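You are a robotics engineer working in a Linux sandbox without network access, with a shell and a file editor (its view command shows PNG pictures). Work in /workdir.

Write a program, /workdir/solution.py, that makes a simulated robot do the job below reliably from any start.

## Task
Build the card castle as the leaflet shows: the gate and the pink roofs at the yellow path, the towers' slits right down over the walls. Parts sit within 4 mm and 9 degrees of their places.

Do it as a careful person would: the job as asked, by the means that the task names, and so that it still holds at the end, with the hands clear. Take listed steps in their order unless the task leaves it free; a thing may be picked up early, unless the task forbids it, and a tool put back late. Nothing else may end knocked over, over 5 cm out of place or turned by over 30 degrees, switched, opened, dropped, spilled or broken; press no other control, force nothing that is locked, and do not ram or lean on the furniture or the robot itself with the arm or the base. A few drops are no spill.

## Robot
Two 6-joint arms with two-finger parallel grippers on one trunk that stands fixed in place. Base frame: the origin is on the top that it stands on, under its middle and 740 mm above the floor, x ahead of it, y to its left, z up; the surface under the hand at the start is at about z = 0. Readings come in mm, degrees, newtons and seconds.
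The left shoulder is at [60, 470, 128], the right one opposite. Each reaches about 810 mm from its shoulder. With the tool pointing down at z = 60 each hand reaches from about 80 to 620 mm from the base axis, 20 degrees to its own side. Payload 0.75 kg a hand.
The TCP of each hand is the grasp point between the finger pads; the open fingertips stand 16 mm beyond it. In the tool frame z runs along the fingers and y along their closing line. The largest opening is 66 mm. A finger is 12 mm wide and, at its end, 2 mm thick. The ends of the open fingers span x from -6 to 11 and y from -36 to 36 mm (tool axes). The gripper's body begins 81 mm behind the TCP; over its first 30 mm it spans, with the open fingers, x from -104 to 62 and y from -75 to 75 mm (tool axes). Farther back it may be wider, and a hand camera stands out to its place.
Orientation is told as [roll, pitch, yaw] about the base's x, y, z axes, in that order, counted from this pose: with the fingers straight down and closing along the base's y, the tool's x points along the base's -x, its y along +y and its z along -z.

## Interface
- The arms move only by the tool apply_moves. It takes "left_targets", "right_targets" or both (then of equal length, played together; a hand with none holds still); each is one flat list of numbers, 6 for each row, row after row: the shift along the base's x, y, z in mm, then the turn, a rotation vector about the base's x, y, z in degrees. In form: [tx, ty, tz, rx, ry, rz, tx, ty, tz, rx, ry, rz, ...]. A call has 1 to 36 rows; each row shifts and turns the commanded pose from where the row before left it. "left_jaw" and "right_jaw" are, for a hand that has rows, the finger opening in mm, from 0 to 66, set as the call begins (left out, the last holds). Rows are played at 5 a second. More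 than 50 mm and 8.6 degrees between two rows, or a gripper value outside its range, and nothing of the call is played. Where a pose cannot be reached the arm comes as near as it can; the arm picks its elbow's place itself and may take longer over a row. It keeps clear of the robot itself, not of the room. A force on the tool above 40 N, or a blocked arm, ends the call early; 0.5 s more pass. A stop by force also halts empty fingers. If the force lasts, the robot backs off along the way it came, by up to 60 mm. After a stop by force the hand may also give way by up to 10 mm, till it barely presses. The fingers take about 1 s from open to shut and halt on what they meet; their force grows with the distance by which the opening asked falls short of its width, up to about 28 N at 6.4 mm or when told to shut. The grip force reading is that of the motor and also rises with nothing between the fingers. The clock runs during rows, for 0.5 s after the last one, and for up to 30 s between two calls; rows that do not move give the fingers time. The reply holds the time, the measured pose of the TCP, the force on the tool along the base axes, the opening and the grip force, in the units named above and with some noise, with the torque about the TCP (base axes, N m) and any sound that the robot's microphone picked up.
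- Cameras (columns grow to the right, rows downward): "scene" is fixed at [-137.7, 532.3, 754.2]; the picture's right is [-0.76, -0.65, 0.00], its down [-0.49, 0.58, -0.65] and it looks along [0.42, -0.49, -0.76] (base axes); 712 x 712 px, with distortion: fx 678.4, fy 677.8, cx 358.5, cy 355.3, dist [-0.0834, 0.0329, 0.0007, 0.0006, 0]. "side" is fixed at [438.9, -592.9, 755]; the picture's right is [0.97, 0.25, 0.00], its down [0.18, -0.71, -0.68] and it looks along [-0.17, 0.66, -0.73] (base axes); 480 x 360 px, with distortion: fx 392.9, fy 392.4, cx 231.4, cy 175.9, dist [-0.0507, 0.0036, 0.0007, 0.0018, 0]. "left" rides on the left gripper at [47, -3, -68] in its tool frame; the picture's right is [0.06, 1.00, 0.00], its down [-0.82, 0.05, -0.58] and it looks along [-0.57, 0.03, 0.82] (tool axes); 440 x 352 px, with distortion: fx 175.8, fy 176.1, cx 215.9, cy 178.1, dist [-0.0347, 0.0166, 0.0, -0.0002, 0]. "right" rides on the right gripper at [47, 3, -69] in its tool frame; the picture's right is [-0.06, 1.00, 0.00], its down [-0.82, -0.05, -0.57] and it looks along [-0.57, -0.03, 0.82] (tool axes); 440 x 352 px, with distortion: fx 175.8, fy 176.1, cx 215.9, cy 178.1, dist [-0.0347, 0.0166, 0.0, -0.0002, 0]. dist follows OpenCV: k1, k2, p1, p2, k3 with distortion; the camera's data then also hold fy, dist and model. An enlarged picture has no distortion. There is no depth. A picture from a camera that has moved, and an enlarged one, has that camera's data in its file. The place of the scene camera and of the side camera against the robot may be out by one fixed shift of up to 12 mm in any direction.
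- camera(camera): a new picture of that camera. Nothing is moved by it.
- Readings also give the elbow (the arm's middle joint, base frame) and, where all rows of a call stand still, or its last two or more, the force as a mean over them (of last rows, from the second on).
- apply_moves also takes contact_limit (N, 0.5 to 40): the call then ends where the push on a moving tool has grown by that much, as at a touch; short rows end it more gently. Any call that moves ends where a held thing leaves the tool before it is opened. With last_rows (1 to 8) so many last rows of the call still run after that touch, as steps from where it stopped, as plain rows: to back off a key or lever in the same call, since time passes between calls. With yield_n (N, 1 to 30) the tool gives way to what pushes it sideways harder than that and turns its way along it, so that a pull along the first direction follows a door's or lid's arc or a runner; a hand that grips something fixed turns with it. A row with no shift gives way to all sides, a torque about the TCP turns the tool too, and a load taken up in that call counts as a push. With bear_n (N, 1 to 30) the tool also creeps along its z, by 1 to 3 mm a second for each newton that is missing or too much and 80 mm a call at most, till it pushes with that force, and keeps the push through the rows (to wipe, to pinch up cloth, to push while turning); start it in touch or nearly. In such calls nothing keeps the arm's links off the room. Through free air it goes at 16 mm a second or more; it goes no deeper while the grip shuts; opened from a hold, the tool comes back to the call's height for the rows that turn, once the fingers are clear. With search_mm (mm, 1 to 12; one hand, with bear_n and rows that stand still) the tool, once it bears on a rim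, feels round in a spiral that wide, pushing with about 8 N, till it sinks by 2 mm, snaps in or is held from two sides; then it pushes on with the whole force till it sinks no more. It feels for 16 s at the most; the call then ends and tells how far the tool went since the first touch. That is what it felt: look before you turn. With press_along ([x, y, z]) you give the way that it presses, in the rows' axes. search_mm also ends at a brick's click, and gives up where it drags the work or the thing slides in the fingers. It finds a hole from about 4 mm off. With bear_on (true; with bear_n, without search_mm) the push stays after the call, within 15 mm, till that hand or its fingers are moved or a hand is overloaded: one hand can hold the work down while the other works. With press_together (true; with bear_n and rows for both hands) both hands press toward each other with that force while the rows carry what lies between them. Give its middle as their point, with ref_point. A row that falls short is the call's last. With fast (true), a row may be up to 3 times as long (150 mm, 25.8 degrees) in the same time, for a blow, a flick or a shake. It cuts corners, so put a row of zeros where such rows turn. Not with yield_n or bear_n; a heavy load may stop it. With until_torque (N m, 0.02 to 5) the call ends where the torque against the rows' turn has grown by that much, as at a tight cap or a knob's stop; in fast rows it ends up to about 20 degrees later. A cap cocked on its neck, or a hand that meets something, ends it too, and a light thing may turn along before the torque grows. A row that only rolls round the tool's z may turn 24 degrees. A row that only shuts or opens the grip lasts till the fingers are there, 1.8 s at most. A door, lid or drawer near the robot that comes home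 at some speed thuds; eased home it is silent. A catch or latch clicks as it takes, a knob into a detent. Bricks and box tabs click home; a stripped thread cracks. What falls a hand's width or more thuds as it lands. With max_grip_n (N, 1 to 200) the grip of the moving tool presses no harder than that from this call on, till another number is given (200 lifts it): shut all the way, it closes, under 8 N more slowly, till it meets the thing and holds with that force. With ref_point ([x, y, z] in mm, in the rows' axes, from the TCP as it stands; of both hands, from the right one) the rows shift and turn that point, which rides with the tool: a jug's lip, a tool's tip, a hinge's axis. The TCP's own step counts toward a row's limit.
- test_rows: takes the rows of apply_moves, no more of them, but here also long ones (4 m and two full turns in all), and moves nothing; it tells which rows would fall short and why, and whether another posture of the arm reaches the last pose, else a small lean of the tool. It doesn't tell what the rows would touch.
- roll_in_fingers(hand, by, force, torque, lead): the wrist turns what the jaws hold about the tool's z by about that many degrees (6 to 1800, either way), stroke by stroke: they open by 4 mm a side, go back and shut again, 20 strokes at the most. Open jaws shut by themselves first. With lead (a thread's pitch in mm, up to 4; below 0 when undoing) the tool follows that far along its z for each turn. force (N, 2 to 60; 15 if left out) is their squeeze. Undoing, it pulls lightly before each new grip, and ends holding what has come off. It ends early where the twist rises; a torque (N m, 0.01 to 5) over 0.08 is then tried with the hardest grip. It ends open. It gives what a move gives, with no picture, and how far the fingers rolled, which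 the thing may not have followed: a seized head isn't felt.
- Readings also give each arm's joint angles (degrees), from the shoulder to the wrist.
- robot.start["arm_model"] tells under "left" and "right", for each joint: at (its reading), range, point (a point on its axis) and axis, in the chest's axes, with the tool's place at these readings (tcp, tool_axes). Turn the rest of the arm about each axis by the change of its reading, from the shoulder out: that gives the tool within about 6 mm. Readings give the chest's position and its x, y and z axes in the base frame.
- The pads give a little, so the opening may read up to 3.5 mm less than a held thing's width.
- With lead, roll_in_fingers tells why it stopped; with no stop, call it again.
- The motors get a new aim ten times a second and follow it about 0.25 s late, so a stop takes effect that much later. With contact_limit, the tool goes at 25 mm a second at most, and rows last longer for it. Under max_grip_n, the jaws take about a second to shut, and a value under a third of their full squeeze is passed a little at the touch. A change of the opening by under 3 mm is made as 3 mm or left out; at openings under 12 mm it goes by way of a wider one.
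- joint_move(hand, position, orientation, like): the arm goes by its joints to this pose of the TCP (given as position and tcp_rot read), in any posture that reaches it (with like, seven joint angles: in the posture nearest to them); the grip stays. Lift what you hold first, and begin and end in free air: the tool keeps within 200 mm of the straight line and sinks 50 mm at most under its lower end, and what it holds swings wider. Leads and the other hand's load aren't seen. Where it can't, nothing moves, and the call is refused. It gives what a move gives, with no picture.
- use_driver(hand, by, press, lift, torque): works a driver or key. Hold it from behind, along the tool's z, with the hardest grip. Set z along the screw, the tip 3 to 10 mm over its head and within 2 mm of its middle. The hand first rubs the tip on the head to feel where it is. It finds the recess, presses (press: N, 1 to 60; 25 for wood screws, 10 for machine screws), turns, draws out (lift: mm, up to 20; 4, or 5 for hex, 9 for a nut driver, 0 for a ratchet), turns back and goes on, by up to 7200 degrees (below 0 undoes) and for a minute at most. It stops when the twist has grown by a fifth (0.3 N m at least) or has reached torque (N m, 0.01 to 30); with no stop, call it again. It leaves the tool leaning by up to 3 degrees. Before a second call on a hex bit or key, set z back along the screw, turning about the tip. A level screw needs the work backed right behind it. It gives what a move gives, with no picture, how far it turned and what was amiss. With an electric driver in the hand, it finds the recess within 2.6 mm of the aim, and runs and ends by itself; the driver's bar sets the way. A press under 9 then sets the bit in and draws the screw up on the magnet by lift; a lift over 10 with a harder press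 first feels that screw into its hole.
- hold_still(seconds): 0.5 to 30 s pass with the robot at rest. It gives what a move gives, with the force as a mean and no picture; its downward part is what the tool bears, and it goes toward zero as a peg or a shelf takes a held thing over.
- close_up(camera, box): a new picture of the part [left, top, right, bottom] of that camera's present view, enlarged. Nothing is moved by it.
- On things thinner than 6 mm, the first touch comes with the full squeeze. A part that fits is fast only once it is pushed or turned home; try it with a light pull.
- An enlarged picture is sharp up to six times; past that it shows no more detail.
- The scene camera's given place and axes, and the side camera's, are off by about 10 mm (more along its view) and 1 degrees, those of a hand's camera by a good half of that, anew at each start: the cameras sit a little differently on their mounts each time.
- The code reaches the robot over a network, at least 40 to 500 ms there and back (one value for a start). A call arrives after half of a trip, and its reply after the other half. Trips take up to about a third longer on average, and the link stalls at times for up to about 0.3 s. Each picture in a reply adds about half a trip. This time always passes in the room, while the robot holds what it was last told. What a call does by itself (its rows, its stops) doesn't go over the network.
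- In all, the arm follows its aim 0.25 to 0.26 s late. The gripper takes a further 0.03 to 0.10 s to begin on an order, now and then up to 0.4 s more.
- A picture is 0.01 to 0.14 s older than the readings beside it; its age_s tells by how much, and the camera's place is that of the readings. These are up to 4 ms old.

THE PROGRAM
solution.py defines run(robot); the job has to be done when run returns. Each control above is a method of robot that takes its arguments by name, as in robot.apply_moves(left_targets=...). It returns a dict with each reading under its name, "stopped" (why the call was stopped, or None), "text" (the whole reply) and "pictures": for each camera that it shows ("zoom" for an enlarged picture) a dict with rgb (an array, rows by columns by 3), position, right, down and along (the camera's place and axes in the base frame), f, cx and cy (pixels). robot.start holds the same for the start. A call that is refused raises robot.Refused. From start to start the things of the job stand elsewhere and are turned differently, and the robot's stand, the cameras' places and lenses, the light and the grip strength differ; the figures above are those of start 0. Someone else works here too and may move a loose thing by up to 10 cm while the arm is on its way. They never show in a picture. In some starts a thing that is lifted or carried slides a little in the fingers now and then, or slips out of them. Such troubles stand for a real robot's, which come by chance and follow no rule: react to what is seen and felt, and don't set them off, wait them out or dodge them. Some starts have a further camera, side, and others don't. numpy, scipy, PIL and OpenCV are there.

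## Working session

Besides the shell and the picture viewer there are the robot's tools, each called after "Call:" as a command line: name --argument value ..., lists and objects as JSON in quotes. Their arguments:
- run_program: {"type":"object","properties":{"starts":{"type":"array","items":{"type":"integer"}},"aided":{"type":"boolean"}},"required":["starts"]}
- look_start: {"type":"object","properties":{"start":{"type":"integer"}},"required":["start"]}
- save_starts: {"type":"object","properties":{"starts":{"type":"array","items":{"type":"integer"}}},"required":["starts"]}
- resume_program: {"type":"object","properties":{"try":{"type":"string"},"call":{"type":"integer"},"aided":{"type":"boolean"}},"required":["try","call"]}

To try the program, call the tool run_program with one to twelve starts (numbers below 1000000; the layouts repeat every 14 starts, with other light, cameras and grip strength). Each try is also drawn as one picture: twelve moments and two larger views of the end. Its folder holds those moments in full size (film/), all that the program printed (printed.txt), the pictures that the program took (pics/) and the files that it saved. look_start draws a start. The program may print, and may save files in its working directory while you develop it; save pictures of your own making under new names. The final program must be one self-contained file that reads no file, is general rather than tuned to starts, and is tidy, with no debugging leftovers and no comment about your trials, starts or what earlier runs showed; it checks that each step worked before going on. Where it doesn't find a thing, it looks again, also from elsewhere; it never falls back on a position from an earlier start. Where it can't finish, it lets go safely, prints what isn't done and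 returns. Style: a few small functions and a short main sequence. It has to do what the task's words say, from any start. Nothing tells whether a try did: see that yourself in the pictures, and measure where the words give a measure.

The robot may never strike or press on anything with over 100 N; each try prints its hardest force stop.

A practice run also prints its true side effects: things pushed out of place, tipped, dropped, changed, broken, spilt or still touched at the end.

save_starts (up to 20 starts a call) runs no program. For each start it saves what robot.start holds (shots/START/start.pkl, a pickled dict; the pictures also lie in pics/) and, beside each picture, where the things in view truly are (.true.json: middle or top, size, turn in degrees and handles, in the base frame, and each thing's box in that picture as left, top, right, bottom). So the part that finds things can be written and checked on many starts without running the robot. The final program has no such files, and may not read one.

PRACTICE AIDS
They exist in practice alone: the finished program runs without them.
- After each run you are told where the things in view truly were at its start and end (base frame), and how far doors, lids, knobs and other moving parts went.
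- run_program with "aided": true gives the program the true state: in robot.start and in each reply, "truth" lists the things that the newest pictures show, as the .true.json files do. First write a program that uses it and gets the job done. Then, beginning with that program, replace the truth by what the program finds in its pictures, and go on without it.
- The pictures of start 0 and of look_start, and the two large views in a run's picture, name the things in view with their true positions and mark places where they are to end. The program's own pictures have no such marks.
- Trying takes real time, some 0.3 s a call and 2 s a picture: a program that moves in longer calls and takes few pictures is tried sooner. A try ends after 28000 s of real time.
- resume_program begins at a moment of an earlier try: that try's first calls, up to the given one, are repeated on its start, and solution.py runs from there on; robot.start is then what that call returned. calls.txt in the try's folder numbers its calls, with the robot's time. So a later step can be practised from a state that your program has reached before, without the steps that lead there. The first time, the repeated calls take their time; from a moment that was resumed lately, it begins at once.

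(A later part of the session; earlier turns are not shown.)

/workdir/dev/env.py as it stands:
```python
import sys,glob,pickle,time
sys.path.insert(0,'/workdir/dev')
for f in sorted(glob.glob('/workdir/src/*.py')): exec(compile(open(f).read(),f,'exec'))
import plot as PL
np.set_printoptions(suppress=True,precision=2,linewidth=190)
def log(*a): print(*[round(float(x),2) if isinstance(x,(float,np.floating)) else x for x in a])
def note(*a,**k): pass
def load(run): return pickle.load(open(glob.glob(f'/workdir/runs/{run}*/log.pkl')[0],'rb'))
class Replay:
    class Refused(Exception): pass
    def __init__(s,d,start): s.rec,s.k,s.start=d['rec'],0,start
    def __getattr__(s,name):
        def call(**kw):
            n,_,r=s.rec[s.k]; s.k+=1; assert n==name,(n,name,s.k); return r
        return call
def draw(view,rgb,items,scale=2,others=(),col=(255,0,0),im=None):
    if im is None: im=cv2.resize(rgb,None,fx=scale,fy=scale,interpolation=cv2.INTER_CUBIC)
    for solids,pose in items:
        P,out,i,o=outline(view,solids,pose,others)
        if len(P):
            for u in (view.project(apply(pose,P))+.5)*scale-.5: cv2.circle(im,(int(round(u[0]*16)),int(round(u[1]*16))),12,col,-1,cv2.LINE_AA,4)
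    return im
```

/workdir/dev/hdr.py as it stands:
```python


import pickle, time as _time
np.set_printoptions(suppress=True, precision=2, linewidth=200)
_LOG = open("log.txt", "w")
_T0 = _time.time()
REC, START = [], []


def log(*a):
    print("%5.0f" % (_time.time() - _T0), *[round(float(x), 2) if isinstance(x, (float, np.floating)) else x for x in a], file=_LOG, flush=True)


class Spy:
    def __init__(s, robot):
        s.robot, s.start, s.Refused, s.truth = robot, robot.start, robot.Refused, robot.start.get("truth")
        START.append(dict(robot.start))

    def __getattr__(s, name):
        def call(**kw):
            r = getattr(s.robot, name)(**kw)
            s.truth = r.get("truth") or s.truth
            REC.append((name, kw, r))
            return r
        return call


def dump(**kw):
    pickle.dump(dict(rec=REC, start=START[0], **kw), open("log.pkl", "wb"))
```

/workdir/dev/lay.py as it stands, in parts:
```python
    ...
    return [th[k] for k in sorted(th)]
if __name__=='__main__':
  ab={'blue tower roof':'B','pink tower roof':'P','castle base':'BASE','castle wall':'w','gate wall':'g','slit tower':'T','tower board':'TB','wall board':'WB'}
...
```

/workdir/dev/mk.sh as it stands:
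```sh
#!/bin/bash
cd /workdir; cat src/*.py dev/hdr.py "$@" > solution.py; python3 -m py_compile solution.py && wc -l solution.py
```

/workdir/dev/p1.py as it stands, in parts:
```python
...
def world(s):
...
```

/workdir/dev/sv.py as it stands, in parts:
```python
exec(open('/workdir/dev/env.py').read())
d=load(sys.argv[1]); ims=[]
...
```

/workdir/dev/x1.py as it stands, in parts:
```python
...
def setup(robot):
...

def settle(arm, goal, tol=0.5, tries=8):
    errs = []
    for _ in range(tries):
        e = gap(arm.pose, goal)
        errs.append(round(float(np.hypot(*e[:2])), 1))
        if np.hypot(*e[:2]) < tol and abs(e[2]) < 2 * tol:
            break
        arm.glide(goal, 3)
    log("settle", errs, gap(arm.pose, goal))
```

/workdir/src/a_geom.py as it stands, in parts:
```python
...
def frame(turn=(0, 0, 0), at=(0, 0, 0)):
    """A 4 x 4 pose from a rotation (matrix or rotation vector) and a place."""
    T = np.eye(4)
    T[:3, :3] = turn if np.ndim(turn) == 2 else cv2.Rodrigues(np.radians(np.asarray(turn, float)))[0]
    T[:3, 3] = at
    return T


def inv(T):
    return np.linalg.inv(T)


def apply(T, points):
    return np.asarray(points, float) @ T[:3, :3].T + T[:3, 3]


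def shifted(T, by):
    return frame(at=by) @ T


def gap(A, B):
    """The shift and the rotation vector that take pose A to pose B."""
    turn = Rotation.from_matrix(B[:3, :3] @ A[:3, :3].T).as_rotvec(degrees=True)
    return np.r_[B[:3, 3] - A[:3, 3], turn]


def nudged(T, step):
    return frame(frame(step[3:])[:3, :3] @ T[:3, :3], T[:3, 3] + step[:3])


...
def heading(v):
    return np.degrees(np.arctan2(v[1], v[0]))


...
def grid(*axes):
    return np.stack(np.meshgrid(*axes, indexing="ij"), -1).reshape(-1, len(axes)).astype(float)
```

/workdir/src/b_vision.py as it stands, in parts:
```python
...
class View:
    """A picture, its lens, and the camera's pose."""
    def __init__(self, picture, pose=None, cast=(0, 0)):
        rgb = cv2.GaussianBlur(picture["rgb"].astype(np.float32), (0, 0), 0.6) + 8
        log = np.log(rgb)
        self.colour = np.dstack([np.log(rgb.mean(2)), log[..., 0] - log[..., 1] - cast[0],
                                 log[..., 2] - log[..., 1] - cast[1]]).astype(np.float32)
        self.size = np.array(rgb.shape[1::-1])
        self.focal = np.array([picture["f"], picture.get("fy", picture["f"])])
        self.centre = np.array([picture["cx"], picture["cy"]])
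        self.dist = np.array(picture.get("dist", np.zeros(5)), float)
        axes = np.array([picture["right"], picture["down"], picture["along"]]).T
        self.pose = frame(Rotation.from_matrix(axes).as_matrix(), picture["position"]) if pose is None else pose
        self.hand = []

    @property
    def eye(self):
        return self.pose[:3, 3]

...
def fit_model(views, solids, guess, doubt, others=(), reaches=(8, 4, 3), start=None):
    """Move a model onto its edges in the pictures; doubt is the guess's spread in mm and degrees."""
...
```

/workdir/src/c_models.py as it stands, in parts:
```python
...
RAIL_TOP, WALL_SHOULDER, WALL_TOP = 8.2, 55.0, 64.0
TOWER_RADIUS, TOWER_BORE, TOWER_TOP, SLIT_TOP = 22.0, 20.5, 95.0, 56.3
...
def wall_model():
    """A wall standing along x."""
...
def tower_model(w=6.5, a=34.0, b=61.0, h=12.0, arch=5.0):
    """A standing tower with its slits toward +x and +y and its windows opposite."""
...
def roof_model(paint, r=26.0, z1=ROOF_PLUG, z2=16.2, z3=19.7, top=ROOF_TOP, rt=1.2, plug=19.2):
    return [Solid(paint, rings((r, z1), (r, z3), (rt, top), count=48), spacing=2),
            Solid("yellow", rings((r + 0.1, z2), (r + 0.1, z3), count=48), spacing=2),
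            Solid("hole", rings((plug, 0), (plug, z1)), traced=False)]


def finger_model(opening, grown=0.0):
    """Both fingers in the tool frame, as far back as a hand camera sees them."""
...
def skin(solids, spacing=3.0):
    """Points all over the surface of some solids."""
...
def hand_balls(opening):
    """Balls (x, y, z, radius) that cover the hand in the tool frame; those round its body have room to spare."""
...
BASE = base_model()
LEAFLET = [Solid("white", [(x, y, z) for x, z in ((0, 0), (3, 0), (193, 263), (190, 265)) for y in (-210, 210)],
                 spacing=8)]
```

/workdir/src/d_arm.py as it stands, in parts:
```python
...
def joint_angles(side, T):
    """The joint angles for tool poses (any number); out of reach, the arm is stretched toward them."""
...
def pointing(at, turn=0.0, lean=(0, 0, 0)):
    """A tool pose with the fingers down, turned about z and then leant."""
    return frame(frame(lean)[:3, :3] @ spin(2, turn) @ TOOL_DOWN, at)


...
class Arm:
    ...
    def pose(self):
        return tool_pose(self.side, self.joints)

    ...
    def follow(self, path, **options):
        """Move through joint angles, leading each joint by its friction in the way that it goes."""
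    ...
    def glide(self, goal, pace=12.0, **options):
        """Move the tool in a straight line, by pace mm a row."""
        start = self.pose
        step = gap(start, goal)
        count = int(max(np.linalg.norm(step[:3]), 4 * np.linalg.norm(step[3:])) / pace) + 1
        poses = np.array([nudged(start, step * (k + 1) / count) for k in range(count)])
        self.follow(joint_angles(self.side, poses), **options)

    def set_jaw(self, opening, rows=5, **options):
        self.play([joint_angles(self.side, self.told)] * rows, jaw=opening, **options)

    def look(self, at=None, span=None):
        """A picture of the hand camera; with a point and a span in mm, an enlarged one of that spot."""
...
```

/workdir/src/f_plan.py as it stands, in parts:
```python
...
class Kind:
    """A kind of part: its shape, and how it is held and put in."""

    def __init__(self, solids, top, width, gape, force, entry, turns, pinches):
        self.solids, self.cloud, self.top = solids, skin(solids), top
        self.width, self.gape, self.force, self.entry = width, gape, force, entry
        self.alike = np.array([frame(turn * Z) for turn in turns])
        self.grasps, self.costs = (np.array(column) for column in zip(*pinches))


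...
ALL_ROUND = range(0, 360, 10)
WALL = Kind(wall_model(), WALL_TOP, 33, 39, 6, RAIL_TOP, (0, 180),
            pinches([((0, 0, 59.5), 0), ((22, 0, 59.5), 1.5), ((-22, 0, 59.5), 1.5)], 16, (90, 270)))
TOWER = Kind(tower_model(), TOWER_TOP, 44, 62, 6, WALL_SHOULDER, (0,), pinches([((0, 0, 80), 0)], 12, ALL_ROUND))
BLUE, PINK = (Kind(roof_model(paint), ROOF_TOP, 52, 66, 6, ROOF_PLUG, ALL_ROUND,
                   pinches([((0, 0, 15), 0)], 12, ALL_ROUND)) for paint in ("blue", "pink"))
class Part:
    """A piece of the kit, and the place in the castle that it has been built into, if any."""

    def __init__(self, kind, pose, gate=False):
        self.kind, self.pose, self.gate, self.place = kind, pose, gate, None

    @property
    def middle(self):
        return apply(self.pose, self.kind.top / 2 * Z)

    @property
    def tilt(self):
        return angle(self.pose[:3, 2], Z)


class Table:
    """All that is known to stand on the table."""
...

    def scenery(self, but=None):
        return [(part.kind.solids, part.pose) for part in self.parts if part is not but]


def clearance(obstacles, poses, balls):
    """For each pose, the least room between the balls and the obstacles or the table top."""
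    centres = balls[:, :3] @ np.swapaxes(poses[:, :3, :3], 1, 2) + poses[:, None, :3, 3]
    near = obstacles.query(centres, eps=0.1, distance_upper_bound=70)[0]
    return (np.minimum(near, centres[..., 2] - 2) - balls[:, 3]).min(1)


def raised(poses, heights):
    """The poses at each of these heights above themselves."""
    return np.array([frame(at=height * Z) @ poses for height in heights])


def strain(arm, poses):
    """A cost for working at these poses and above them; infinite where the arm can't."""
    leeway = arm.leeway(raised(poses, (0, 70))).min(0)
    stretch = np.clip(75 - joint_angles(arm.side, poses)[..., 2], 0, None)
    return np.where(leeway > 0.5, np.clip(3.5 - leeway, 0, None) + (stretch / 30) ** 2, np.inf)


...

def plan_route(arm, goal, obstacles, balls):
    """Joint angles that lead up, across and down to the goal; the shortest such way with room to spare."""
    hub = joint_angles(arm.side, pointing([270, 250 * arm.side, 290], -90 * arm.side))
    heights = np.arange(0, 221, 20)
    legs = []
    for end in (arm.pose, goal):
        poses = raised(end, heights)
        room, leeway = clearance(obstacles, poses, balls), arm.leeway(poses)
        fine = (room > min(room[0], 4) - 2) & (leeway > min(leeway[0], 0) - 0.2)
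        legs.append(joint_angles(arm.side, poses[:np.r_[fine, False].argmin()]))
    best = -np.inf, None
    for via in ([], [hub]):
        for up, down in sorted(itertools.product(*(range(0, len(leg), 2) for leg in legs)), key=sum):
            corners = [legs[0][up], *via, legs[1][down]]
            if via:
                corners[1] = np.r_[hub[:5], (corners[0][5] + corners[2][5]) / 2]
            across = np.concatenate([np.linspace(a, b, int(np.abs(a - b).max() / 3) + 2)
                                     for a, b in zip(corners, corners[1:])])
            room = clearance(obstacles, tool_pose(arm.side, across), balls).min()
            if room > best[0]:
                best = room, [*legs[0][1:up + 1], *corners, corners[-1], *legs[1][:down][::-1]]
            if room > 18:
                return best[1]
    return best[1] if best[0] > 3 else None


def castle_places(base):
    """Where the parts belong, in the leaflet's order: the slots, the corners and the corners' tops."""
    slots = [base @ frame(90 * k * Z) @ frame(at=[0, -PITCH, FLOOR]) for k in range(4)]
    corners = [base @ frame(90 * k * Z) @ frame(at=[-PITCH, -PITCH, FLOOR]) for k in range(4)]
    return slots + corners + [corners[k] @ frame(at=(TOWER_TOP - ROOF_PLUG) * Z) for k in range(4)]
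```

View /tmp/a.png

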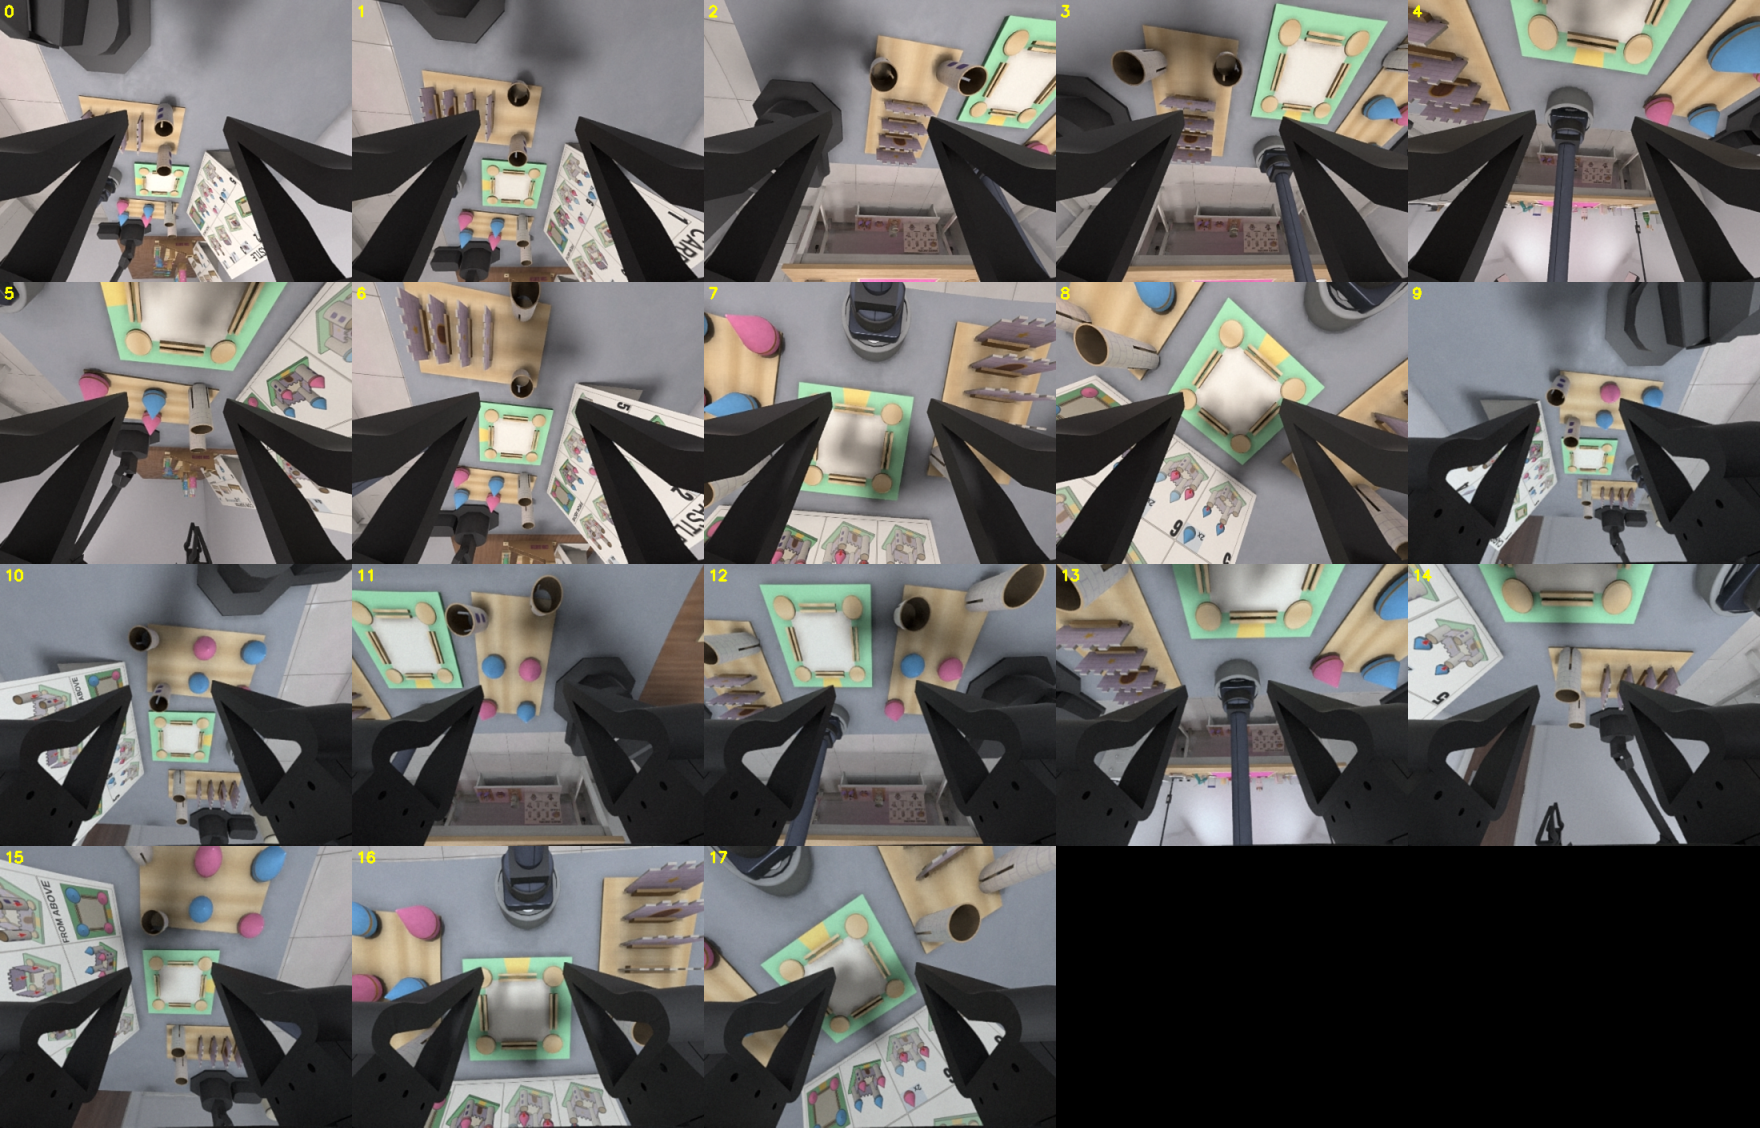

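```bash
cd /workdir; python3 - <<'E'
import re
p='src/f_plan.py'; s=open(p).read()
a=s.index('def strain'); b=s.index('def plan_route')
new='''def strain(arm, poses, rise):
    """A cost for working at these poses and up to rise mm above them; infinite where the arm can't."""
    leeway = arm.leeway(raised(poses, (0, rise))).min(0)
    stretch = np.clip(75 - joint_angles(arm.side, poses)[..., 2], 0, None)
    return np.where(leeway > 0.5, np.clip(3.5 - leeway, 0, None) + (stretch / 30) ** 2, np.inf)


def move_costs(arm, part, goals):
    """For each grasp and goal, how awkward it is to take the part there."""
    kind, picks = part.kind, part.pose @ part.kind.grasps
    costs = kind.costs + strain(arm, picks, 60) + (np.degrees(np.arcsin(picks[:, 2, 1])) / 10) ** 2
    usable = np.isfinite(costs) & (picks[:, 2, 2] < -0.4)
    table = np.full((len(costs), len(goals)), np.inf)
    table[usable] = costs[usable, None] + strain(arm, goals @ kind.grasps[usable, None], kind.entry + 20)
    return table


class Move:
    """A plan for one arm to take a part to a goal with a grasp."""

    def __init__(self, cost, arm, part, grasp, goal):
        self.cost, self.arm, self.part, self.grasp, self.goal = cost, arm, part, grasp, goal


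def plan_move(table, arms, part, goals, extra=0.0, ignored=()):
    """The least awkward way to take the part to one of the goals without touching anything else, or None."""
    obstacles, balls, known = table.obstacles(part, *ignored), hand_balls(part.kind.gape), {}

    def crowding(pose):
        key = (pose.round(2) + 0.0).tobytes()
        if key not in known:
            room = clearance(obstacles, raised(pose, (0, 20, 45, 70)), balls).min()
            known[key] = np.inf if room < 1 else max(0, 8 - room) / 3
        return known[key]

    costs = np.concatenate([move_costs(arm, part, goals) + extra for arm in arms])
    best = Move(np.inf, None, part, None, None)
    for row in np.argsort(costs.min(1)):
        if costs[row].min() >= best.cost - 0.3:
            break
        arm, grasp = arms[row // len(part.kind.grasps)], part.kind.grasps[row % len(part.kind.grasps)]
        with_pick = costs[row] + crowding(part.pose @ grasp)
        for column in np.argsort(with_pick):
            if with_pick[column] >= best.cost - 0.1:
                break
            cost = with_pick[column] + crowding(goals[column] @ grasp)
            if cost < best.cost:
                best = Move(cost, arm, part, grasp, goals[column])
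    return best if best.arm else None


'''
s=s[:a]+new+s[b:]
open(p,'w').write(s)
E
python3 dev/p1.py
```

```text
0 0:r0.0/-20 1:r0.0/-20 2:r0.0/-20 3:r0.0/-20 7:l0.0/-20 6:r0.0/-20 5:r0.0/-20 11:l0.0/-20 10:l0.3/-30 8:l0.0/-20 9:l0.5/-35 1.7
1 0:l0.2/-30 3:l0.0/-20 2:l0.1/-15 1:l0.7/-40 4:l0.0/-20 7:l0.0/-20 10:r0.0/-20 11:r0.1/-25 9:r0.0/-20 8:r0.1/-30 0.9
2 0:l0.6/-35 3:l0.3/-35 2:l0.6/-15 1:l4.9/-45 6:r0.0/-20 7:l0.0/-20 11:r0.0/-20 10:r0.1/-30 9:r0.0/-25 8:r0.7/-40 0.9
3 0:l0.3/-30 3:l0.0/-20 2:l0.5/-10 1:l1.1/-45 4:l0.0/-20 7:l0.0/-20 5:r0.0/-20 6:r0.0/-20 11:r0.0/-20 10:r0.1/-30 9:r0.0/-20 8:r0.3/-35 1.2
4 0:l0.1/-30 3:l0.0/-20 2:l0.0/-20 1:l1.4/-40 4:l0.0/-20 7:l0.0/-20 6:r0.0/-20 5:r0.0/-25 10:r0.0/-20 11:r0.3/-35 9:r0.0/-25 8:r1.7/-45 1.3
5 0:l0.1/-30 3:l0.0/-20 2:l0.6/-5 1:l1.9/-35 6:l0.0/-20 7:l0.0/-20 10:r0.0/-20 11:r0.7/-40 9:r0.0/-25 8:r1.1/-45 1.0
6 0:l0.1/-30 3:l0.0/-20 2:l0.3/-10 1:l1.6/-30 7:l0.0/-20 6:r0.0/-20 4:l0.0/-25 5:r0.1/-30 10:r0.0/-20 11:r0.1/-30 9:r0.1/-30 8:r1.1/-45 1.4
7 0:r0.4/-10 2:r0.2/-25 3:r0.8/-35 1:r1.5/-25 4:r0.0/-20 6:l0.1/-30 5:r0.7/-40 10:l0.0/-20 11:l0.1/-30 9:l0.0/-20 8:l0.0/-20 1.4
8 0:l0.5/-35 3:l0.0/-20 2:l0.9/-5 1:l2.4/-40 6:r0.0/-20 7:l0.0/-20 4:l0.0/-25 5:r0.0/-25 11:r0.0/-20 10:r0.7/-40 9:r0.0/-25 8:r0.8/-40 1.4
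9 0:l0.1/-30 3:l0.0/-20 2:l0.3/-10 1:l0.7/-40 7:l0.0/-20 4:l0.0/-20 6:r0.0/-20 5:r0.0/-25 10:r0.0/-20 11:r1.1/-45 9:r0.0/-25 8:r1.1/-45 1.3
10 0:l0.1/-30 3:l0.0/-20 2:l0.3/-10 1:l1.0/-40 4:l0.0/-20 5:r0.0/-20 7:l0.0/-20 10:r0.0/-20 11:r0.1/-30 9:r0.2/-20 8:r1.1/-45 1.2
11 0:l5.4/-25 1:l0.0/-20 2:l0.7/-35 3:l2.8/-50 4:r0.0/-20 5:l0.0/-20 6:l0.0/-25 7:r0.0/-25 11:r0.0/-25 10:NONE 9:r0.0/-20 8:r0.3/-35 1.6
12 0:l0.3/-35 3:l0.0/-20 2:l0.0/-20 1:l2.2/-40 6:l0.0/-20 10:r0.0/-20 11:r0.3/-35 9:r0.1/-30 8:r1.2/-45 0.8
13 0:l0.3/-30 3:l0.0/-20 2:l1.0/-5 1:l2.0/-45 5:r0.0/-20 7:l0.0/-20 6:r0.0/-20 11:r0.2/-20 10:r1.0/-40 9:r0.0/-20 8:r0.4/-35 0.9
```

```bash
cd /workdir; cat > /tmp/t.py <<'E'
exec(open('/workdir/dev/p1.py').read().split('for s in range(14)')[0])
tb,arms=world(11); R=arms[1]
tb.parts=[p for p in tb.parts if p.kind in (BLUE,PINK)]
p=[p for p in tb.parts if p.kind is BLUE and p.pose[0,3]<20][0]
picks=p.pose@BLUE.grasps; st=strain(R,picks,60); ok=np.isfinite(st)
print(ok.sum())
for name,ig in (('all',()),('none',tb.parts)):
    ob=tb.obstacles(p,*ig); balls=hand_balls(66)
    room=np.array([clearance(ob,raised(T,(0,20,45,70)),balls).min() for T in picks[ok]])
    for k in np.argsort(-room)[:5]:
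        T=picks[ok][k]; print(name,room[k].round(1),T[:3,2],T[:3,0],joint_angles(-1,T))
    T=picks[ok][room.argmax()]; c=apply(T,balls[:,:3]); d=ob.query(c)[0]-balls[:,3]; print(balls[d.argmin()],c[d.argmin()])
E
python3 /tmp/t.py
```

```text
54
all -1.5 [-0.68 -0.18 -0.71] [-0.68 -0.18  0.71] [ 63.6   -1.49 151.82  35.04  67.48  23.7 ]
all -1.9 [-0.62 -0.17 -0.77] [-0.74 -0.2   0.64] [ 66.61  -6.06 152.91  33.78  64.98  28.24]
all -3.7 [-0.55 -0.15 -0.82] [-0.79 -0.21  0.57] [ 70.16 -10.45 153.86  32.07  62.46  33.49]
all -4.3 [-0.52 -0.24 -0.82] [-0.74 -0.35  0.57] [ 74.14  -7.4  150.6   28.74  64.46  30.14]
all -5.4 [-0.58 -0.27 -0.77] [-0.69 -0.32  0.64] [ 71.15  -3.14 149.36  30.21  67.1   25.8 ]
[ -7.21  44.39 -22.     7.97] [  21.05 -278.94   37.97]
none 10.6 [-0.58 -0.41 -0.71] [ 0.58  0.41 -0.71] [  74.41    2.04  145.1    28.04   72.7  -158.85]
none 10.6 [-0.58 -0.41 -0.71] [-0.58 -0.41  0.71] [ 73.65   3.65 144.5   27.67  71.99  20.27]
none 10.5 [-0.63 -0.44 -0.64] [ 0.53  0.37 -0.77] [  72.5     6.31  143.52   28.8    75.51 -161.57]
none 10.4 [-0.67 -0.47 -0.57] [ 0.47  0.33 -0.82] [  70.91   10.59  141.92   29.38   78.31 -163.95]
none 8.4 [-0.52 -0.24 -0.82] [ 0.74  0.35 -0.57] [  75.41   -8.97  151.05   29.17   65.07 -148.52]
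[10.64 38.51 -1.    3.98] [  35.75 -353.38   25.64]
```

```bash
cd /workdir; cat > src/g_act.py <<'E'


# ---------------------------------------------------------------- taking a part and putting it down

class Trouble(Exception):
    """Something isn't as planned, so the table has to be looked at afresh."""


def travel(table, arm, goal, part=None, held=None, **options):
    """Move the hand, with the part that it holds, to the goal by a free way."""
    balls = hand_balls(arm.opening)
    if part:
        balls = np.r_[balls, np.insert(apply(held, part.kind.coarse), 3, 3.0, axis=1)]
    route = plan_route(arm, goal, table.obstacles(part), balls)
    if route is None:
        raise Trouble("no free way")
    arm.follow(route, **options)


def park(table, arm):
    goal = pointing([280, 450 * arm.side, 300], -90 * arm.side)
    if np.linalg.norm(gap(arm.pose, goal)[:3]) > 30:
        travel(table, arm, goal, jaw=66)


def refit(table, view, part, doubt, reaches=(14, 8, 4, 3)):
    """Correct a part's pose from a picture; whether it was seen there."""
    fit = fit_model([view], part.kind.solids, part.pose, doubt, table.scenery(but=part), reaches)
    log("refit", part.name, gap(part.pose, fit.pose), fit.share, fit.count, shot(view, part.kind.solids, fit.pose, table.scenery(but=part)))
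    seen = fit.share > 0.45 and fit.count > 30
    if seen:
        part.pose = fit.pose
    return seen


def refit_base(table, view):
    """Correct the poses of the base and of all that is built on it."""
    fit = fit_model([view], BASE, table.base, [4, 4, 3, 0.5, 0.5, 1], table.scenery(base=False), (8, 4, 3))
    log("base", gap(table.base, fit.pose), fit.share, fit.count, shot(view, BASE, fit.pose, table.scenery(base=False)))
    if fit.share < 0.45 or fit.count < 40:
        raise Trouble("the base isn't where it was")
    change = fit.pose @ inv(table.base)
    table.base = fit.pose
    for part in table.parts:
        if part.place is not None:
            part.pose = change @ part.pose
    return change


def settle(arm, held, goal, within):
    """Correct the hand's pose till the point that it carries rests at the goal."""
    for _ in range(8):
        miss = gap(arm.pose @ held, goal)
        if np.hypot(*miss[:2]) < within and abs(miss[2]) < 2 * within:
            return
        arm.glide(goal @ inv(held), 3)


def lower(arm, held, start, goal):
    """Lower what the hand carries in short steps; whether it got there without being held up."""
    way, lags = gap(start, goal), [0.0]
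    count = int(-way[2] / 3) + 1
    for share in [*np.arange(1, count + 1) / count, 1, 1]:
        aim = nudged(start, way * share)
        arm.glide(aim @ inv(held), 1.5)
        miss = gap(arm.pose @ held, aim)
        log("  lower", round(gap(aim, goal)[2], 1), miss[:3], arm.opening)
        lags.append(-miss[2])
        if min(lags[-2:]) > 3.5:
            return False
        if gap(arm.pose @ held, goal)[2] > -0.8:
            break
    return lags[-1] < 3


def pick(table, move):
    """Take the part and lift it; its pose in the hand."""
    arm, part, grasp, kind = move.arm, move.part, move.grasp, move.part.kind
    travel(table, arm, shifted(part.pose @ grasp, 55 * Z), jaw=kind.gape)
    for height in (55, 12):
        if height < 50:
            arm.glide(shifted(part.pose @ grasp, height * Z), 8)
            settle(arm, inv(grasp), shifted(part.pose, height * Z), 1.5)
        if not refit(table, arm.look(part.middle, 140), part, [5, 5, 3, 2, 2, 4]):
            raise Trouble("a part isn't where it was")
    if not lower(arm, np.eye(4), shifted(part.pose @ grasp, 12 * Z), part.pose @ grasp):
        raise Trouble("the fingers met something")
    arm.set_jaw(0, rows=8, max_grip_n=kind.force)
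    log("gripped", arm.opening, arm.grip, gap(arm.pose, part.pose @ grasp))
    held, part.place = inv(arm.pose) @ part.pose, None
    arm.glide(shifted(arm.pose, 18 * Z), 3)
    arm.glide(shifted(arm.pose, 30 * Z), 8)
    return in_hand(table, arm, part, held)[0]


def in_hand(table, arm, part, held, *watched):
    """See how the part sits in the fingers; its pose in the hand, and the picture."""
    if abs(arm.opening - part.kind.width + 1) > 5:
        raise Trouble("the part isn't in the fingers")
    part.pose = arm.pose @ held
    view = arm.look(apply(part.pose, 0.3 * part.kind.top * Z), 150)
    part.pose = arm.pose @ held
    if not refit(table, view, part, [3, 3, 3, 4, 4, 4]):
        raise Trouble("the part has slipped")
    return inv(arm.pose) @ part.pose, view


def let_go(arm, kind):
    arm.set_jaw(kind.gape, rows=4)
    arm.glide(shifted(arm.pose, 15 * Z), 3)
    arm.glide(shifted(arm.pose, 35 * Z), 10)


def put(table, move, held, place):
    """Carry the part to its place in the castle and put it in."""
    arm, part, kind, goal = move.arm, move.part, move.part.kind, move.goal
    travel(table, arm, shifted(goal, (kind.entry + 20) * Z) @ inv(held), part, held)
    for attempt in range(5):
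        part.pose = arm.pose @ held
        goal = refit_base(table, arm.look()) @ goal
        held, view = in_hand(table, arm, part, held)
        entry = shifted(goal, (kind.entry + 4) * Z)
        arm.glide(shifted(entry, 2 * Z) @ inv(held), 4)
        settle(arm, held, entry, 0.8)
        done = lower(arm, held, entry, goal)
        held, view = in_hand(table, arm, part, held)
        log("lowered", done, gap(part.pose, goal))
        if done:
            break
        arm.glide(shifted(goal, (kind.entry + 15) * Z) @ inv(held), 3)
    let_go(arm, kind)
    part.place = place
    refit_base(table, arm.look())
    refit(table, arm.look(part.middle, 150), part, [2, 2, 2, 6, 6, 2])
    log("placed", part.name, place, gap(part.pose, goal), truth_of(part))
E
python3 - <<'E'
p='/workdir/src/f_plan.py'; s=open(p).read()
s=s.replace('''    def __init__(self, solids, top, width, gape, force, entry, turns, pinches):
        self.solids, self.cloud, self.top = solids, skin(solids), top
''','''    def __init__(self, name, solids, top, width, gape, force, entry, turns, pinches):
        self.name, self.solids, self.top = name, solids, top
        self.cloud, self.coarse = skin(solids), skin(solids, 12)
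''')
s=s.replace('WALL = Kind(wall_model()','WALL = Kind("wall", wall_model()').replace('TOWER = Kind(tower_model(), TOWER_TOP, 44, 62, 6, WALL_SHOULDER, (0,), ','TOWER = Kind("tower", tower_model(), TOWER_TOP, 44, 62, 6, WALL_SHOULDER, (0,),\n             ').replace('Kind(roof_model(paint)','Kind(paint + " roof", roof_model(paint)')
s=s.replace('''    @property
    def middle(self):''','''    @property
    def name(self):
        return "gate" if self.gate else self.kind.name

    @property
    def middle(self):''')
s=s.replace('''    def scenery(self, but=None):
        return [(part.kind.solids, part.pose) for part in self.parts if part is not but]''','''    def scenery(self, but=None, base=True):
        return [(part.kind.solids, part.pose) for part in self.parts if part is not but] + [(BASE, self.base)] * base''')
open(p,'w').write(s)
E
cat >> dev/hdr.py <<'E'


SHOTS, SPY = [], []


def shot(view, solids, pose, others=()):
    names = {id(k.solids): n for n, k in dict(WALL=WALL, TOWER=TOWER, BLUE=BLUE, PINK=PINK).items()}
    names[id(BASE)] = "BASE"
    SHOTS.append(dict(pic=view.picture, pose=view.pose, hand=view.hand[0][1], opening=view.arm.opening, cast=view.arm.cast.copy(), items=[(names[id(solids)], pose)],
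                      others=[(names[id(s)], T) for s, T in others if id(s) in names], truth=SPY[0].truth))
    return "#%d" % (len(SHOTS) - 1)


def truth_of(part):
    T = [t for t in SPY[0].truth or [] if part.name.split()[0] in t["name"] and ("roof" in t["name"]) == ("roof" in part.name) and "board" not in t["name"]]
    if T:
        t = min(T, key=lambda t: np.linalg.norm(t["centre"] - part.middle))
        return t["centre"], t["yaw"], t["tilt"]
E
sed -i 's/        START.append(dict(robot.start))/        START.append(dict(robot.start)); SPY.append(s)/' dev/hdr.py
python3 - <<'E'
p='/workdir/src/b_vision.py'; s=open(p).read()
s=s.replace("        self.hand = []\n","        self.hand = []\n        self.picture = picture  # dev\n")
open(p,'w').write(s)
p='/workdir/dev/x1.py'; s=open(p).read()
s=s[:s.index('def settle')].replace('travel(','jump(')
open(p,'w').write(s)
E
cat > dev/x4.py <<'E'


def aided_table(robot, base):
    import json
    tb = Table(); tb.base = base
    things = {}
    for _, _, r in [(0, 0, robot.start)] + REC:
        for t in r.get("truth") or []:
            things[t["name"], tuple(np.round(np.array(t["centre"]) / 20))] = t
    t = [t for t in things.values() if t["name"] == "castle base"][0]
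    fix = base @ inv(frame(t["yaw"] * Z, [*t["centre"][:2], 0]))
    for t in things.values():
        n, c = t["name"], np.array(t["centre"])
        K = {"castle wall": WALL, "gate wall": WALL, "slit tower": TOWER, "blue tower roof": BLUE, "pink tower roof": PINK}.get(n)
        if "leaflet" in n and "castle" in n:
            tb.fixed.append(apply(frame(at=[c[0] - 96, c[1], 0]), skin(LEAFLET, 8)))
        if K:
            tb.parts.append(Part(K, fix @ frame(t["yaw"] * Z, c - K.top / 2 * Z), n[0] == "g"))
    return tb


def run(robot):
    robot = Spy(robot)
    try:
        arms, views, base = setup(robot)
        tb = aided_table(robot, base)
        log([(p.name, p.middle.round()) for p in tb.parts])
        for p in tb.parts:
            if p.kind is TOWER:
                fits = [fit_model(views, TOWER.solids, p.pose @ frame(a * Z), [4, 4, 2, 1, 1, 20], tb.scenery(but=p), (4, 3)) for a in range(0, 360, 45)]
                log([(round(heading(f.pose[:, 0]) - heading(p.pose[:, 0])) % 360, f.count) for f in fits])
                p.pose = max(fits, key=lambda f: f.count).pose
        for K, gate, idx in ((WALL, True, [0]), (WALL, False, [1, 2, 3]), (TOWER, False, [4, 5, 6, 7]), (BLUE, False, [10, 11]), (PINK, False, [8, 9])):
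            while idx:
                P = castle_places(tb.base)
                parts = [p for p in tb.parts if p.kind is K and p.gate == gate and p.place is None]
                M = {(p, i): plan_move(tb, arms, p, P[i] @ K.alike) for p in parts for i in idx}
                c = lambda k: M[k].cost if M[k] else 50
                perm = min(itertools.permutations(idx, len(parts)), key=lambda q: sum(c(k) for k in zip(parts, q)))
                k = min(zip(parts, perm), key=c); m = M[k]; idx.remove(k[1])
                log("== move", m.part.name, k[1], m.arm.name, m.cost, np.degrees(np.arctan2(m.grasp[2, 0], -m.grasp[2, 2])), len(REC))
                park(tb, arms[m.arm is arms[0]])
                put(tb, m, pick(tb, m), k[1])
        for arm in arms:
            park(tb, arm)
    except Exception:
        import traceback; log(traceback.format_exc())
    dump(shots=SHOTS)
E
cat > dev/shots.py <<'E'
exec(open('/workdir/dev/env.py').read())
def sol(n): return BASE if n=='BASE' else globals()[n].solids
def shot_view(s):
    v=View(s['pic'],s['pose'],s['cast']); v.hand=[(finger_model(s['opening'],.8),s['hand'])]; return v
if __name__=='__main__' and sys.argv[0].endswith('shots.py'):
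    d=load(sys.argv[1]); S=d['shots']
    sel=range(len(S)) if len(sys.argv)<3 else eval(sys.argv[2])
    sc=float(sys.argv[3]) if len(sys.argv)>3 else 1.2
    ims=[]
    for k in sel:
        s=S[k]; v=shot_view(s)
        im=draw(v,s['pic']['rgb'],[(sol(n),T) for n,T in s['items']],sc,[(sol(n),T) for n,T in s['others']]); cv2.putText(im,f"{k}",(5,15),0,.5,(255,255,0),1); ims.append(im)
    PL.grid(ims,int(sys.argv[4]) if len(sys.argv)>4 else 3,'/tmp/a.png')
E
dev/mk.sh dev/x1.py dev/x4.py
```

```text
1051 solution.py
```

Call:
run_program --starts '[3]' --aided true

```text
start 3: the program ran to its end; ended at 160 s after 99 calls; force stops 0; side effects: none; picture: runs/013_start3/film.png
truly, at the start (base frame, mm): castle base middle [201.0, -26.0, 10.0], turned -92.0 degrees; gate wall middle [44.0, 218.0, 38.0], turned -93.0 degrees; slit tower middle [201.0, 281.0, 54.0], turned -106.0 degrees; pink tower roof middle [36.0, -179.0, 39.0], turned -73.0 degrees; castle wall middle [89.0, 216.0, 38.0], turned -93.0 degrees; slit tower middle [209.0, 144.0, 54.0], turned 170.0 degrees; pink tower roof middle [142.0, -301.0, 39.0], turned 83.0 degrees; castle wall middle [134.0, 214.0, 38.0], turned -93.0 degrees; slit tower middle [248.0, -195.0, 54.0], turned 52.0 degrees; blue tower roof middle [26.0, -288.0, 39.0], turned -60.0 degrees; castle wall middle [-1.0, 220.0, 38.0], turned -93.0 degrees; slit tower middle [273.0, -325.0, 54.0], turned 22.0 degrees; blue tower roof middle [152.0, -215.0, 39.0], turned 83.0 degrees; tower board middle [147.0, -258.0, 3.0], turned -97.0 degrees; coin chute middle [330.0, -695.0, 46.0], turned -180.0 degrees; castle leaflet middle [443.0, -65.0, 133.0], turned -90.0 degrees
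truly, at the end (base frame, mm): castle base middle [201.0, -28.0, 10.0], turned -92.0 degrees; gate wall middle [138.0, -27.0, 44.0], turned -91.0 degrees; slit tower middle [201.0, 281.0, 54.0], turned -106.0 degrees; pink tower roof middle [36.0, -179.0, 39.0], turned -73.0 degrees; castle wall middle [89.0, 216.0, 38.0], turned -93.0 degrees; slit tower middle [209.0, 144.0, 54.0], turned 170.0 degrees; pink tower roof middle [142.0, -301.0, 39.0], turned 83.0 degrees; castle wall middle [201.0, 4.0, 18.0], turned -2.0 degrees; slit tower middle [248.0, -195.0, 54.0], turned 52.0 degrees; blue tower roof middle [26.0, -288.0, 39.0], turned -60.0 degrees; castle wall middle [-1.0, 221.0, 38.0], turned -93.0 degrees; slit tower middle [273.0, -325.0, 54.0], turned 22.0 degrees; blue tower roof middle [152.0, -215.0, 39.0], turned 83.0 degrees; wall board middle [114.0, 215.0, 10.0], turned -93.0 degrees; castle leaflet middle [443.0, -65.0, 133.0], turned -90.0 degrees; tower board middle [147.0, -258.0, 3.0], turned -97.0 degrees
```

```bash
cd /workdir; tail -n +6 runs/013_start3/log.txt | cut -c1-220
```

```text
   48 base [207.42 -25.56   0.02] -91.92
   48 [('gate', array([ 50., 218.,  38.])), ('tower', array([207., 281.,  54.])), ('pink roof', array([  43., -179.,   39.])), ('wall', array([ 95., 216.,  38.])), ('tower', array([215., 144.,  54.])), ('pink roof', arra
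   50 [(1, np.int64(422)), (46, np.int64(389)), (93, np.int64(371)), (134, np.int64(396)), (181, np.int64(401)), (227, np.int64(361)), (270, np.int64(428)), (315, np.int64(385))]
   53 [(0, np.int64(654)), (49, np.int64(555)), (90, np.int64(638)), (135, np.int64(581)), (179, np.int64(575)), (226, np.int64(598)), (271, np.int64(571)), (313, np.int64(554))]
   56 [(1, np.int64(507)), (44, np.int64(489)), (91, np.int64(515)), (134, np.int64(484)), (179, np.int64(513)), (225, np.int64(503)), (270, np.int64(479)), (314, np.int64(498))]
   58 [(359, np.int64(473)), (44, np.int64(425)), (89, np.int64(460)), (134, np.int64(436)), (179, np.int64(420)), (225, np.int64(436)), (269, np.int64(422)), (314, np.int64(436))]
   58 == move gate 0 left 0.32 -30.0 50
   63 refit gate [ 0.99  1.16  0.39  0.21 -0.03  0.22] 0.81 220 #0
   65 refit gate [-0.34  0.05  0.03 -0.05  0.06 -0.01] 0.78 192 #1
   65   lower -9.6 [-1.32  1.09 -1.26] 38.8
   66   lower -7.2 [-0.35 -0.57  2.22] 38.8
   66   lower -4.8 [ 0.13 -0.39  0.92] 38.8
   66   lower -2.4 [ 0.03 -0.71  1.76] 38.8
   68 gripped 32.4 7.0 [ 0.32 -1.02  0.06 -0.25 -0.16  0.22]
   70 refit gate [ 0.85  1.56 -0.29  0.09 -1.13 -0.17] 0.84 167 #2
   73 base [ 0.08 -0.26  0.57  0.12 -0.09  0.05] 0.93 199 #3
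   73 refit gate [ 0.03 -0.02  0.01  0.07  0.01 -0.11] 0.89 177 #4
   76   lower -9.8 [-0.87  1.21 -2.23] 32.4
   76   lower -7.3 [ 0.67  0.5  -1.64] 32.4
   77   lower -4.9 [-0.06  1.07  0.65] 32.4
   77   lower -2.4 [-0.3  -1.12  1.03] 32.6
   78   lower 0.0 [-0.98 -1.06 -1.01] 32.4
   78   lower 0.0 [-1.74  0.83 -0.14] 32.6
   79 refit gate [-2.05 -1.24  1.3  -1.31  1.94  0.06] 0.96 147 #5
   79 lowered True [-0.02  3.66 -1.64  1.82 -1.92 -0.54]
   81 base [-0.45 -1.54 -0.24  0.08 -0.13  0.31] 0.94 160 #6
   81 refit gate [ 0.13  3.07 -0.95  1.82  1.94 -0.56] 0.89 241 #7
   81 placed gate 0 [ 0.31  2.5  -0.31 -0.1  -3.72 -0.34] ([138.0, -27.0, 44.0], -91.0, 3)
   81 == move wall 3 left 0.01 -20.0 84
   83 refit wall [0.43 0.75 0.67 0.17 0.07 0.24] 0.81 215 #8
   84 refit wall [ 0.07  0.23 -0.09  0.04 -0.    0.01] 0.8 198 #9
   84   lower -9.6 [-0.66 -0.23  0.29] 38.4
   85   lower -7.2 [0.73 0.14 2.24] 38.4
   85   lower -4.8 [-0.38  0.35  0.79] 38.4
   85   lower -2.4 [-0.1   0.12  0.92] 38.4
   86   lower 0.0 [ 0.1  -0.69  1.67] 38.4
   87 gripped 32.4 7.4 [ 0.71 -0.77  2.56 -0.29 -0.13  0.35]
   89 refit wall [ 0.6   1.32 -0.05  0.11 -1.2   0.02] 0.99 183 #10
   91 Traceback (most recent call last):
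  File "solution.py", line 1046, in run
    put(tb, m, pick(tb, m), k[1])
    ~~~^^^^^^^^^^^^^^^^^^^^^^^^^^
  File "solution.py", line 908, in put
    travel(table, arm, shifted(goal, (kind.entry + 20) * Z) @ inv(held), part, held)
    ~~~~~~^^^^^^^^^^^^^^^^^^^^^^^^^^^^^^^^^^^^^^^^^^^^^^^^^^^^^^^^^^^^^^^^^^^^^^^^^^
  File "solution.py", line 808, in travel
    arm.follow(route, **options)
    ~~~~~~~~~~^^^^^^^^^^^^^^^^^^
  File "solution.py", line 510, in follow
    self.play(aims, **options)
    ~~~~~~~~~^^^^^^^^^^^^^^^^^
  File "solution.py", line 496, in play
    raise Stopped(reply["stopped"] or "out of reach")
<run_path>.Stopped: stopped in row 20 (left hand): the held thing left the tool; the commanded pose is now the measured one
```

View /workdir/runs/013_start3/film.png

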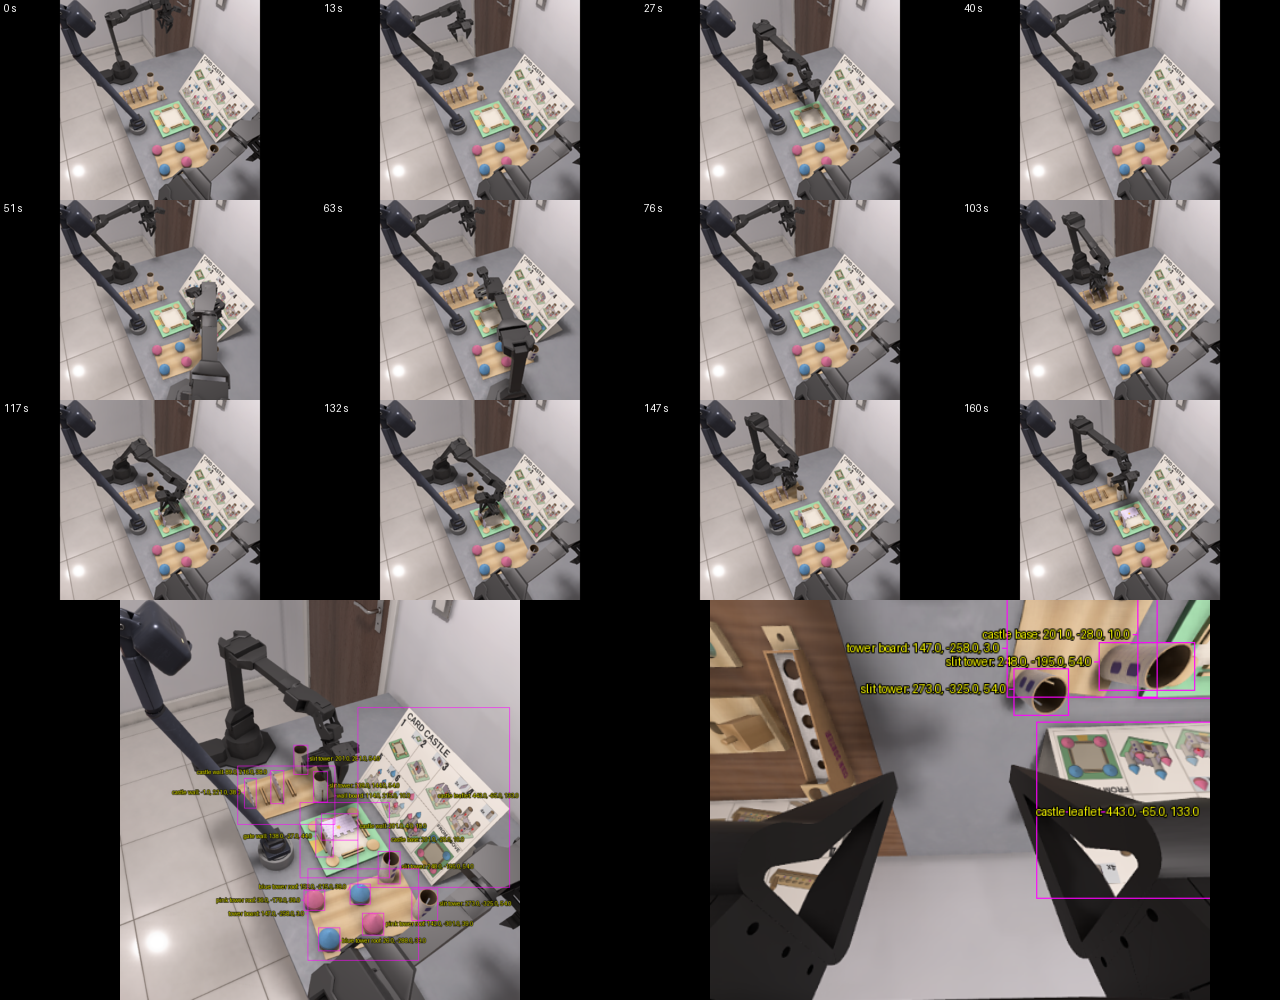

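```bash
cd /workdir; python3 dev/shots.py 013 "[2,3,4,5,6,7,9,10]" 1.1 4; python3 - <<'E'
exec(open('/workdir/dev/env.py').read())
d=load('013'); n,kw,r=d['rec'][-1]; print(r['text']); rows=np.reshape(kw['left_targets'],(-1,6)); p=np.array(d['rec'][-3][2]['left_position']); print(p); print(np.c_[p+np.cumsum(rows[:,:3],0),rows[:,3:]].round(0))
E
```

```text
time: 160.2
left_position: [205.9, 44.7, 176.0]
left_tcp_rot: [0.0, -20.7, -93.9]
left_force: [0.0, -0.8, 1.9]
left_moment: [0.14, 0.05, -0.06]
left_gripper_width: 18.0
left_grip_force: 0.1
left_joint angles: [67.0, 6.0, 0.0, 94.9, 10.5, 60.8, -30.6]
left_elbow: [94.9, 386.0, 420.1]
right_position: [275.8, -447.0, 301.7]
right_tcp_rot: [0.8, -1.5, 0.1]
right_force: [-0.4, -0.1, -0.9]
right_moment: [-0.01, -0.01, 0.0]
right_gripper_width: 61.8
right_grip_force: 0.0
right_joint angles: [5.4, -26.1, 0.0, 101.0, 0.7, 103.5, 5.5]
right_elbow: [-17.9, -477.1, 424.2]
left joints allow a turn about the tool's z of: [140.0, -200.0]
chest position: [-0.1, -0.0, 127.9]
chest axes: [[1.0, 0.0, 0.0], [0.0, 1.0, 0.0], [0.0, 0.0, 1.0]]
heard: thud
stopped in row 20 (left hand): the held thing left the tool; the commanded pose is now the measured one
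[138.3 221.4 128. ]
[[138. 220. 148.  -0.   0.  -0.]
 [138. 220. 168.   0.  -0.   0.]
 [138. 221. 188.   0.  -0.   0.]
 [137. 220. 208.  -0.   0.   0.]
 [137. 220. 208.   0.   0.   0.]
 [144. 207. 206.   1.  -2.   7.]
 [150. 194. 204.   1.  -1.   7.]
 [156. 181. 201.   0.  -1.   7.]
 [162. 167. 199.   0.  -1.   7.]
 [168. 154. 198.  -0.  -1.   7.]
 [174. 140. 196.  -0.  -1.   7.]
 [179. 126. 195.  -0.  -0.   7.]
 [184. 112. 193.  -1.  -0.   7.]
 [189.  98. 192.  -1.   0.   7.]
 [193.  84. 191.  -1.   0.   7.]
 [198.  70. 190.  -1.   1.   7.]
 [202.  56. 190.  -1.   1.   7.]
 [205.  42. 189.  -2.   1.   7.]
 [205.  42. 189.   0.   0.   0.]
 [203.  44. 166.   0.   0.  -0.]
 [203.  44. 146.   0.  -0.   0.]
 [203.  45. 126.   0.  -0.   0.]
 [203.  45. 106.   0.  -0.   0.]]
```

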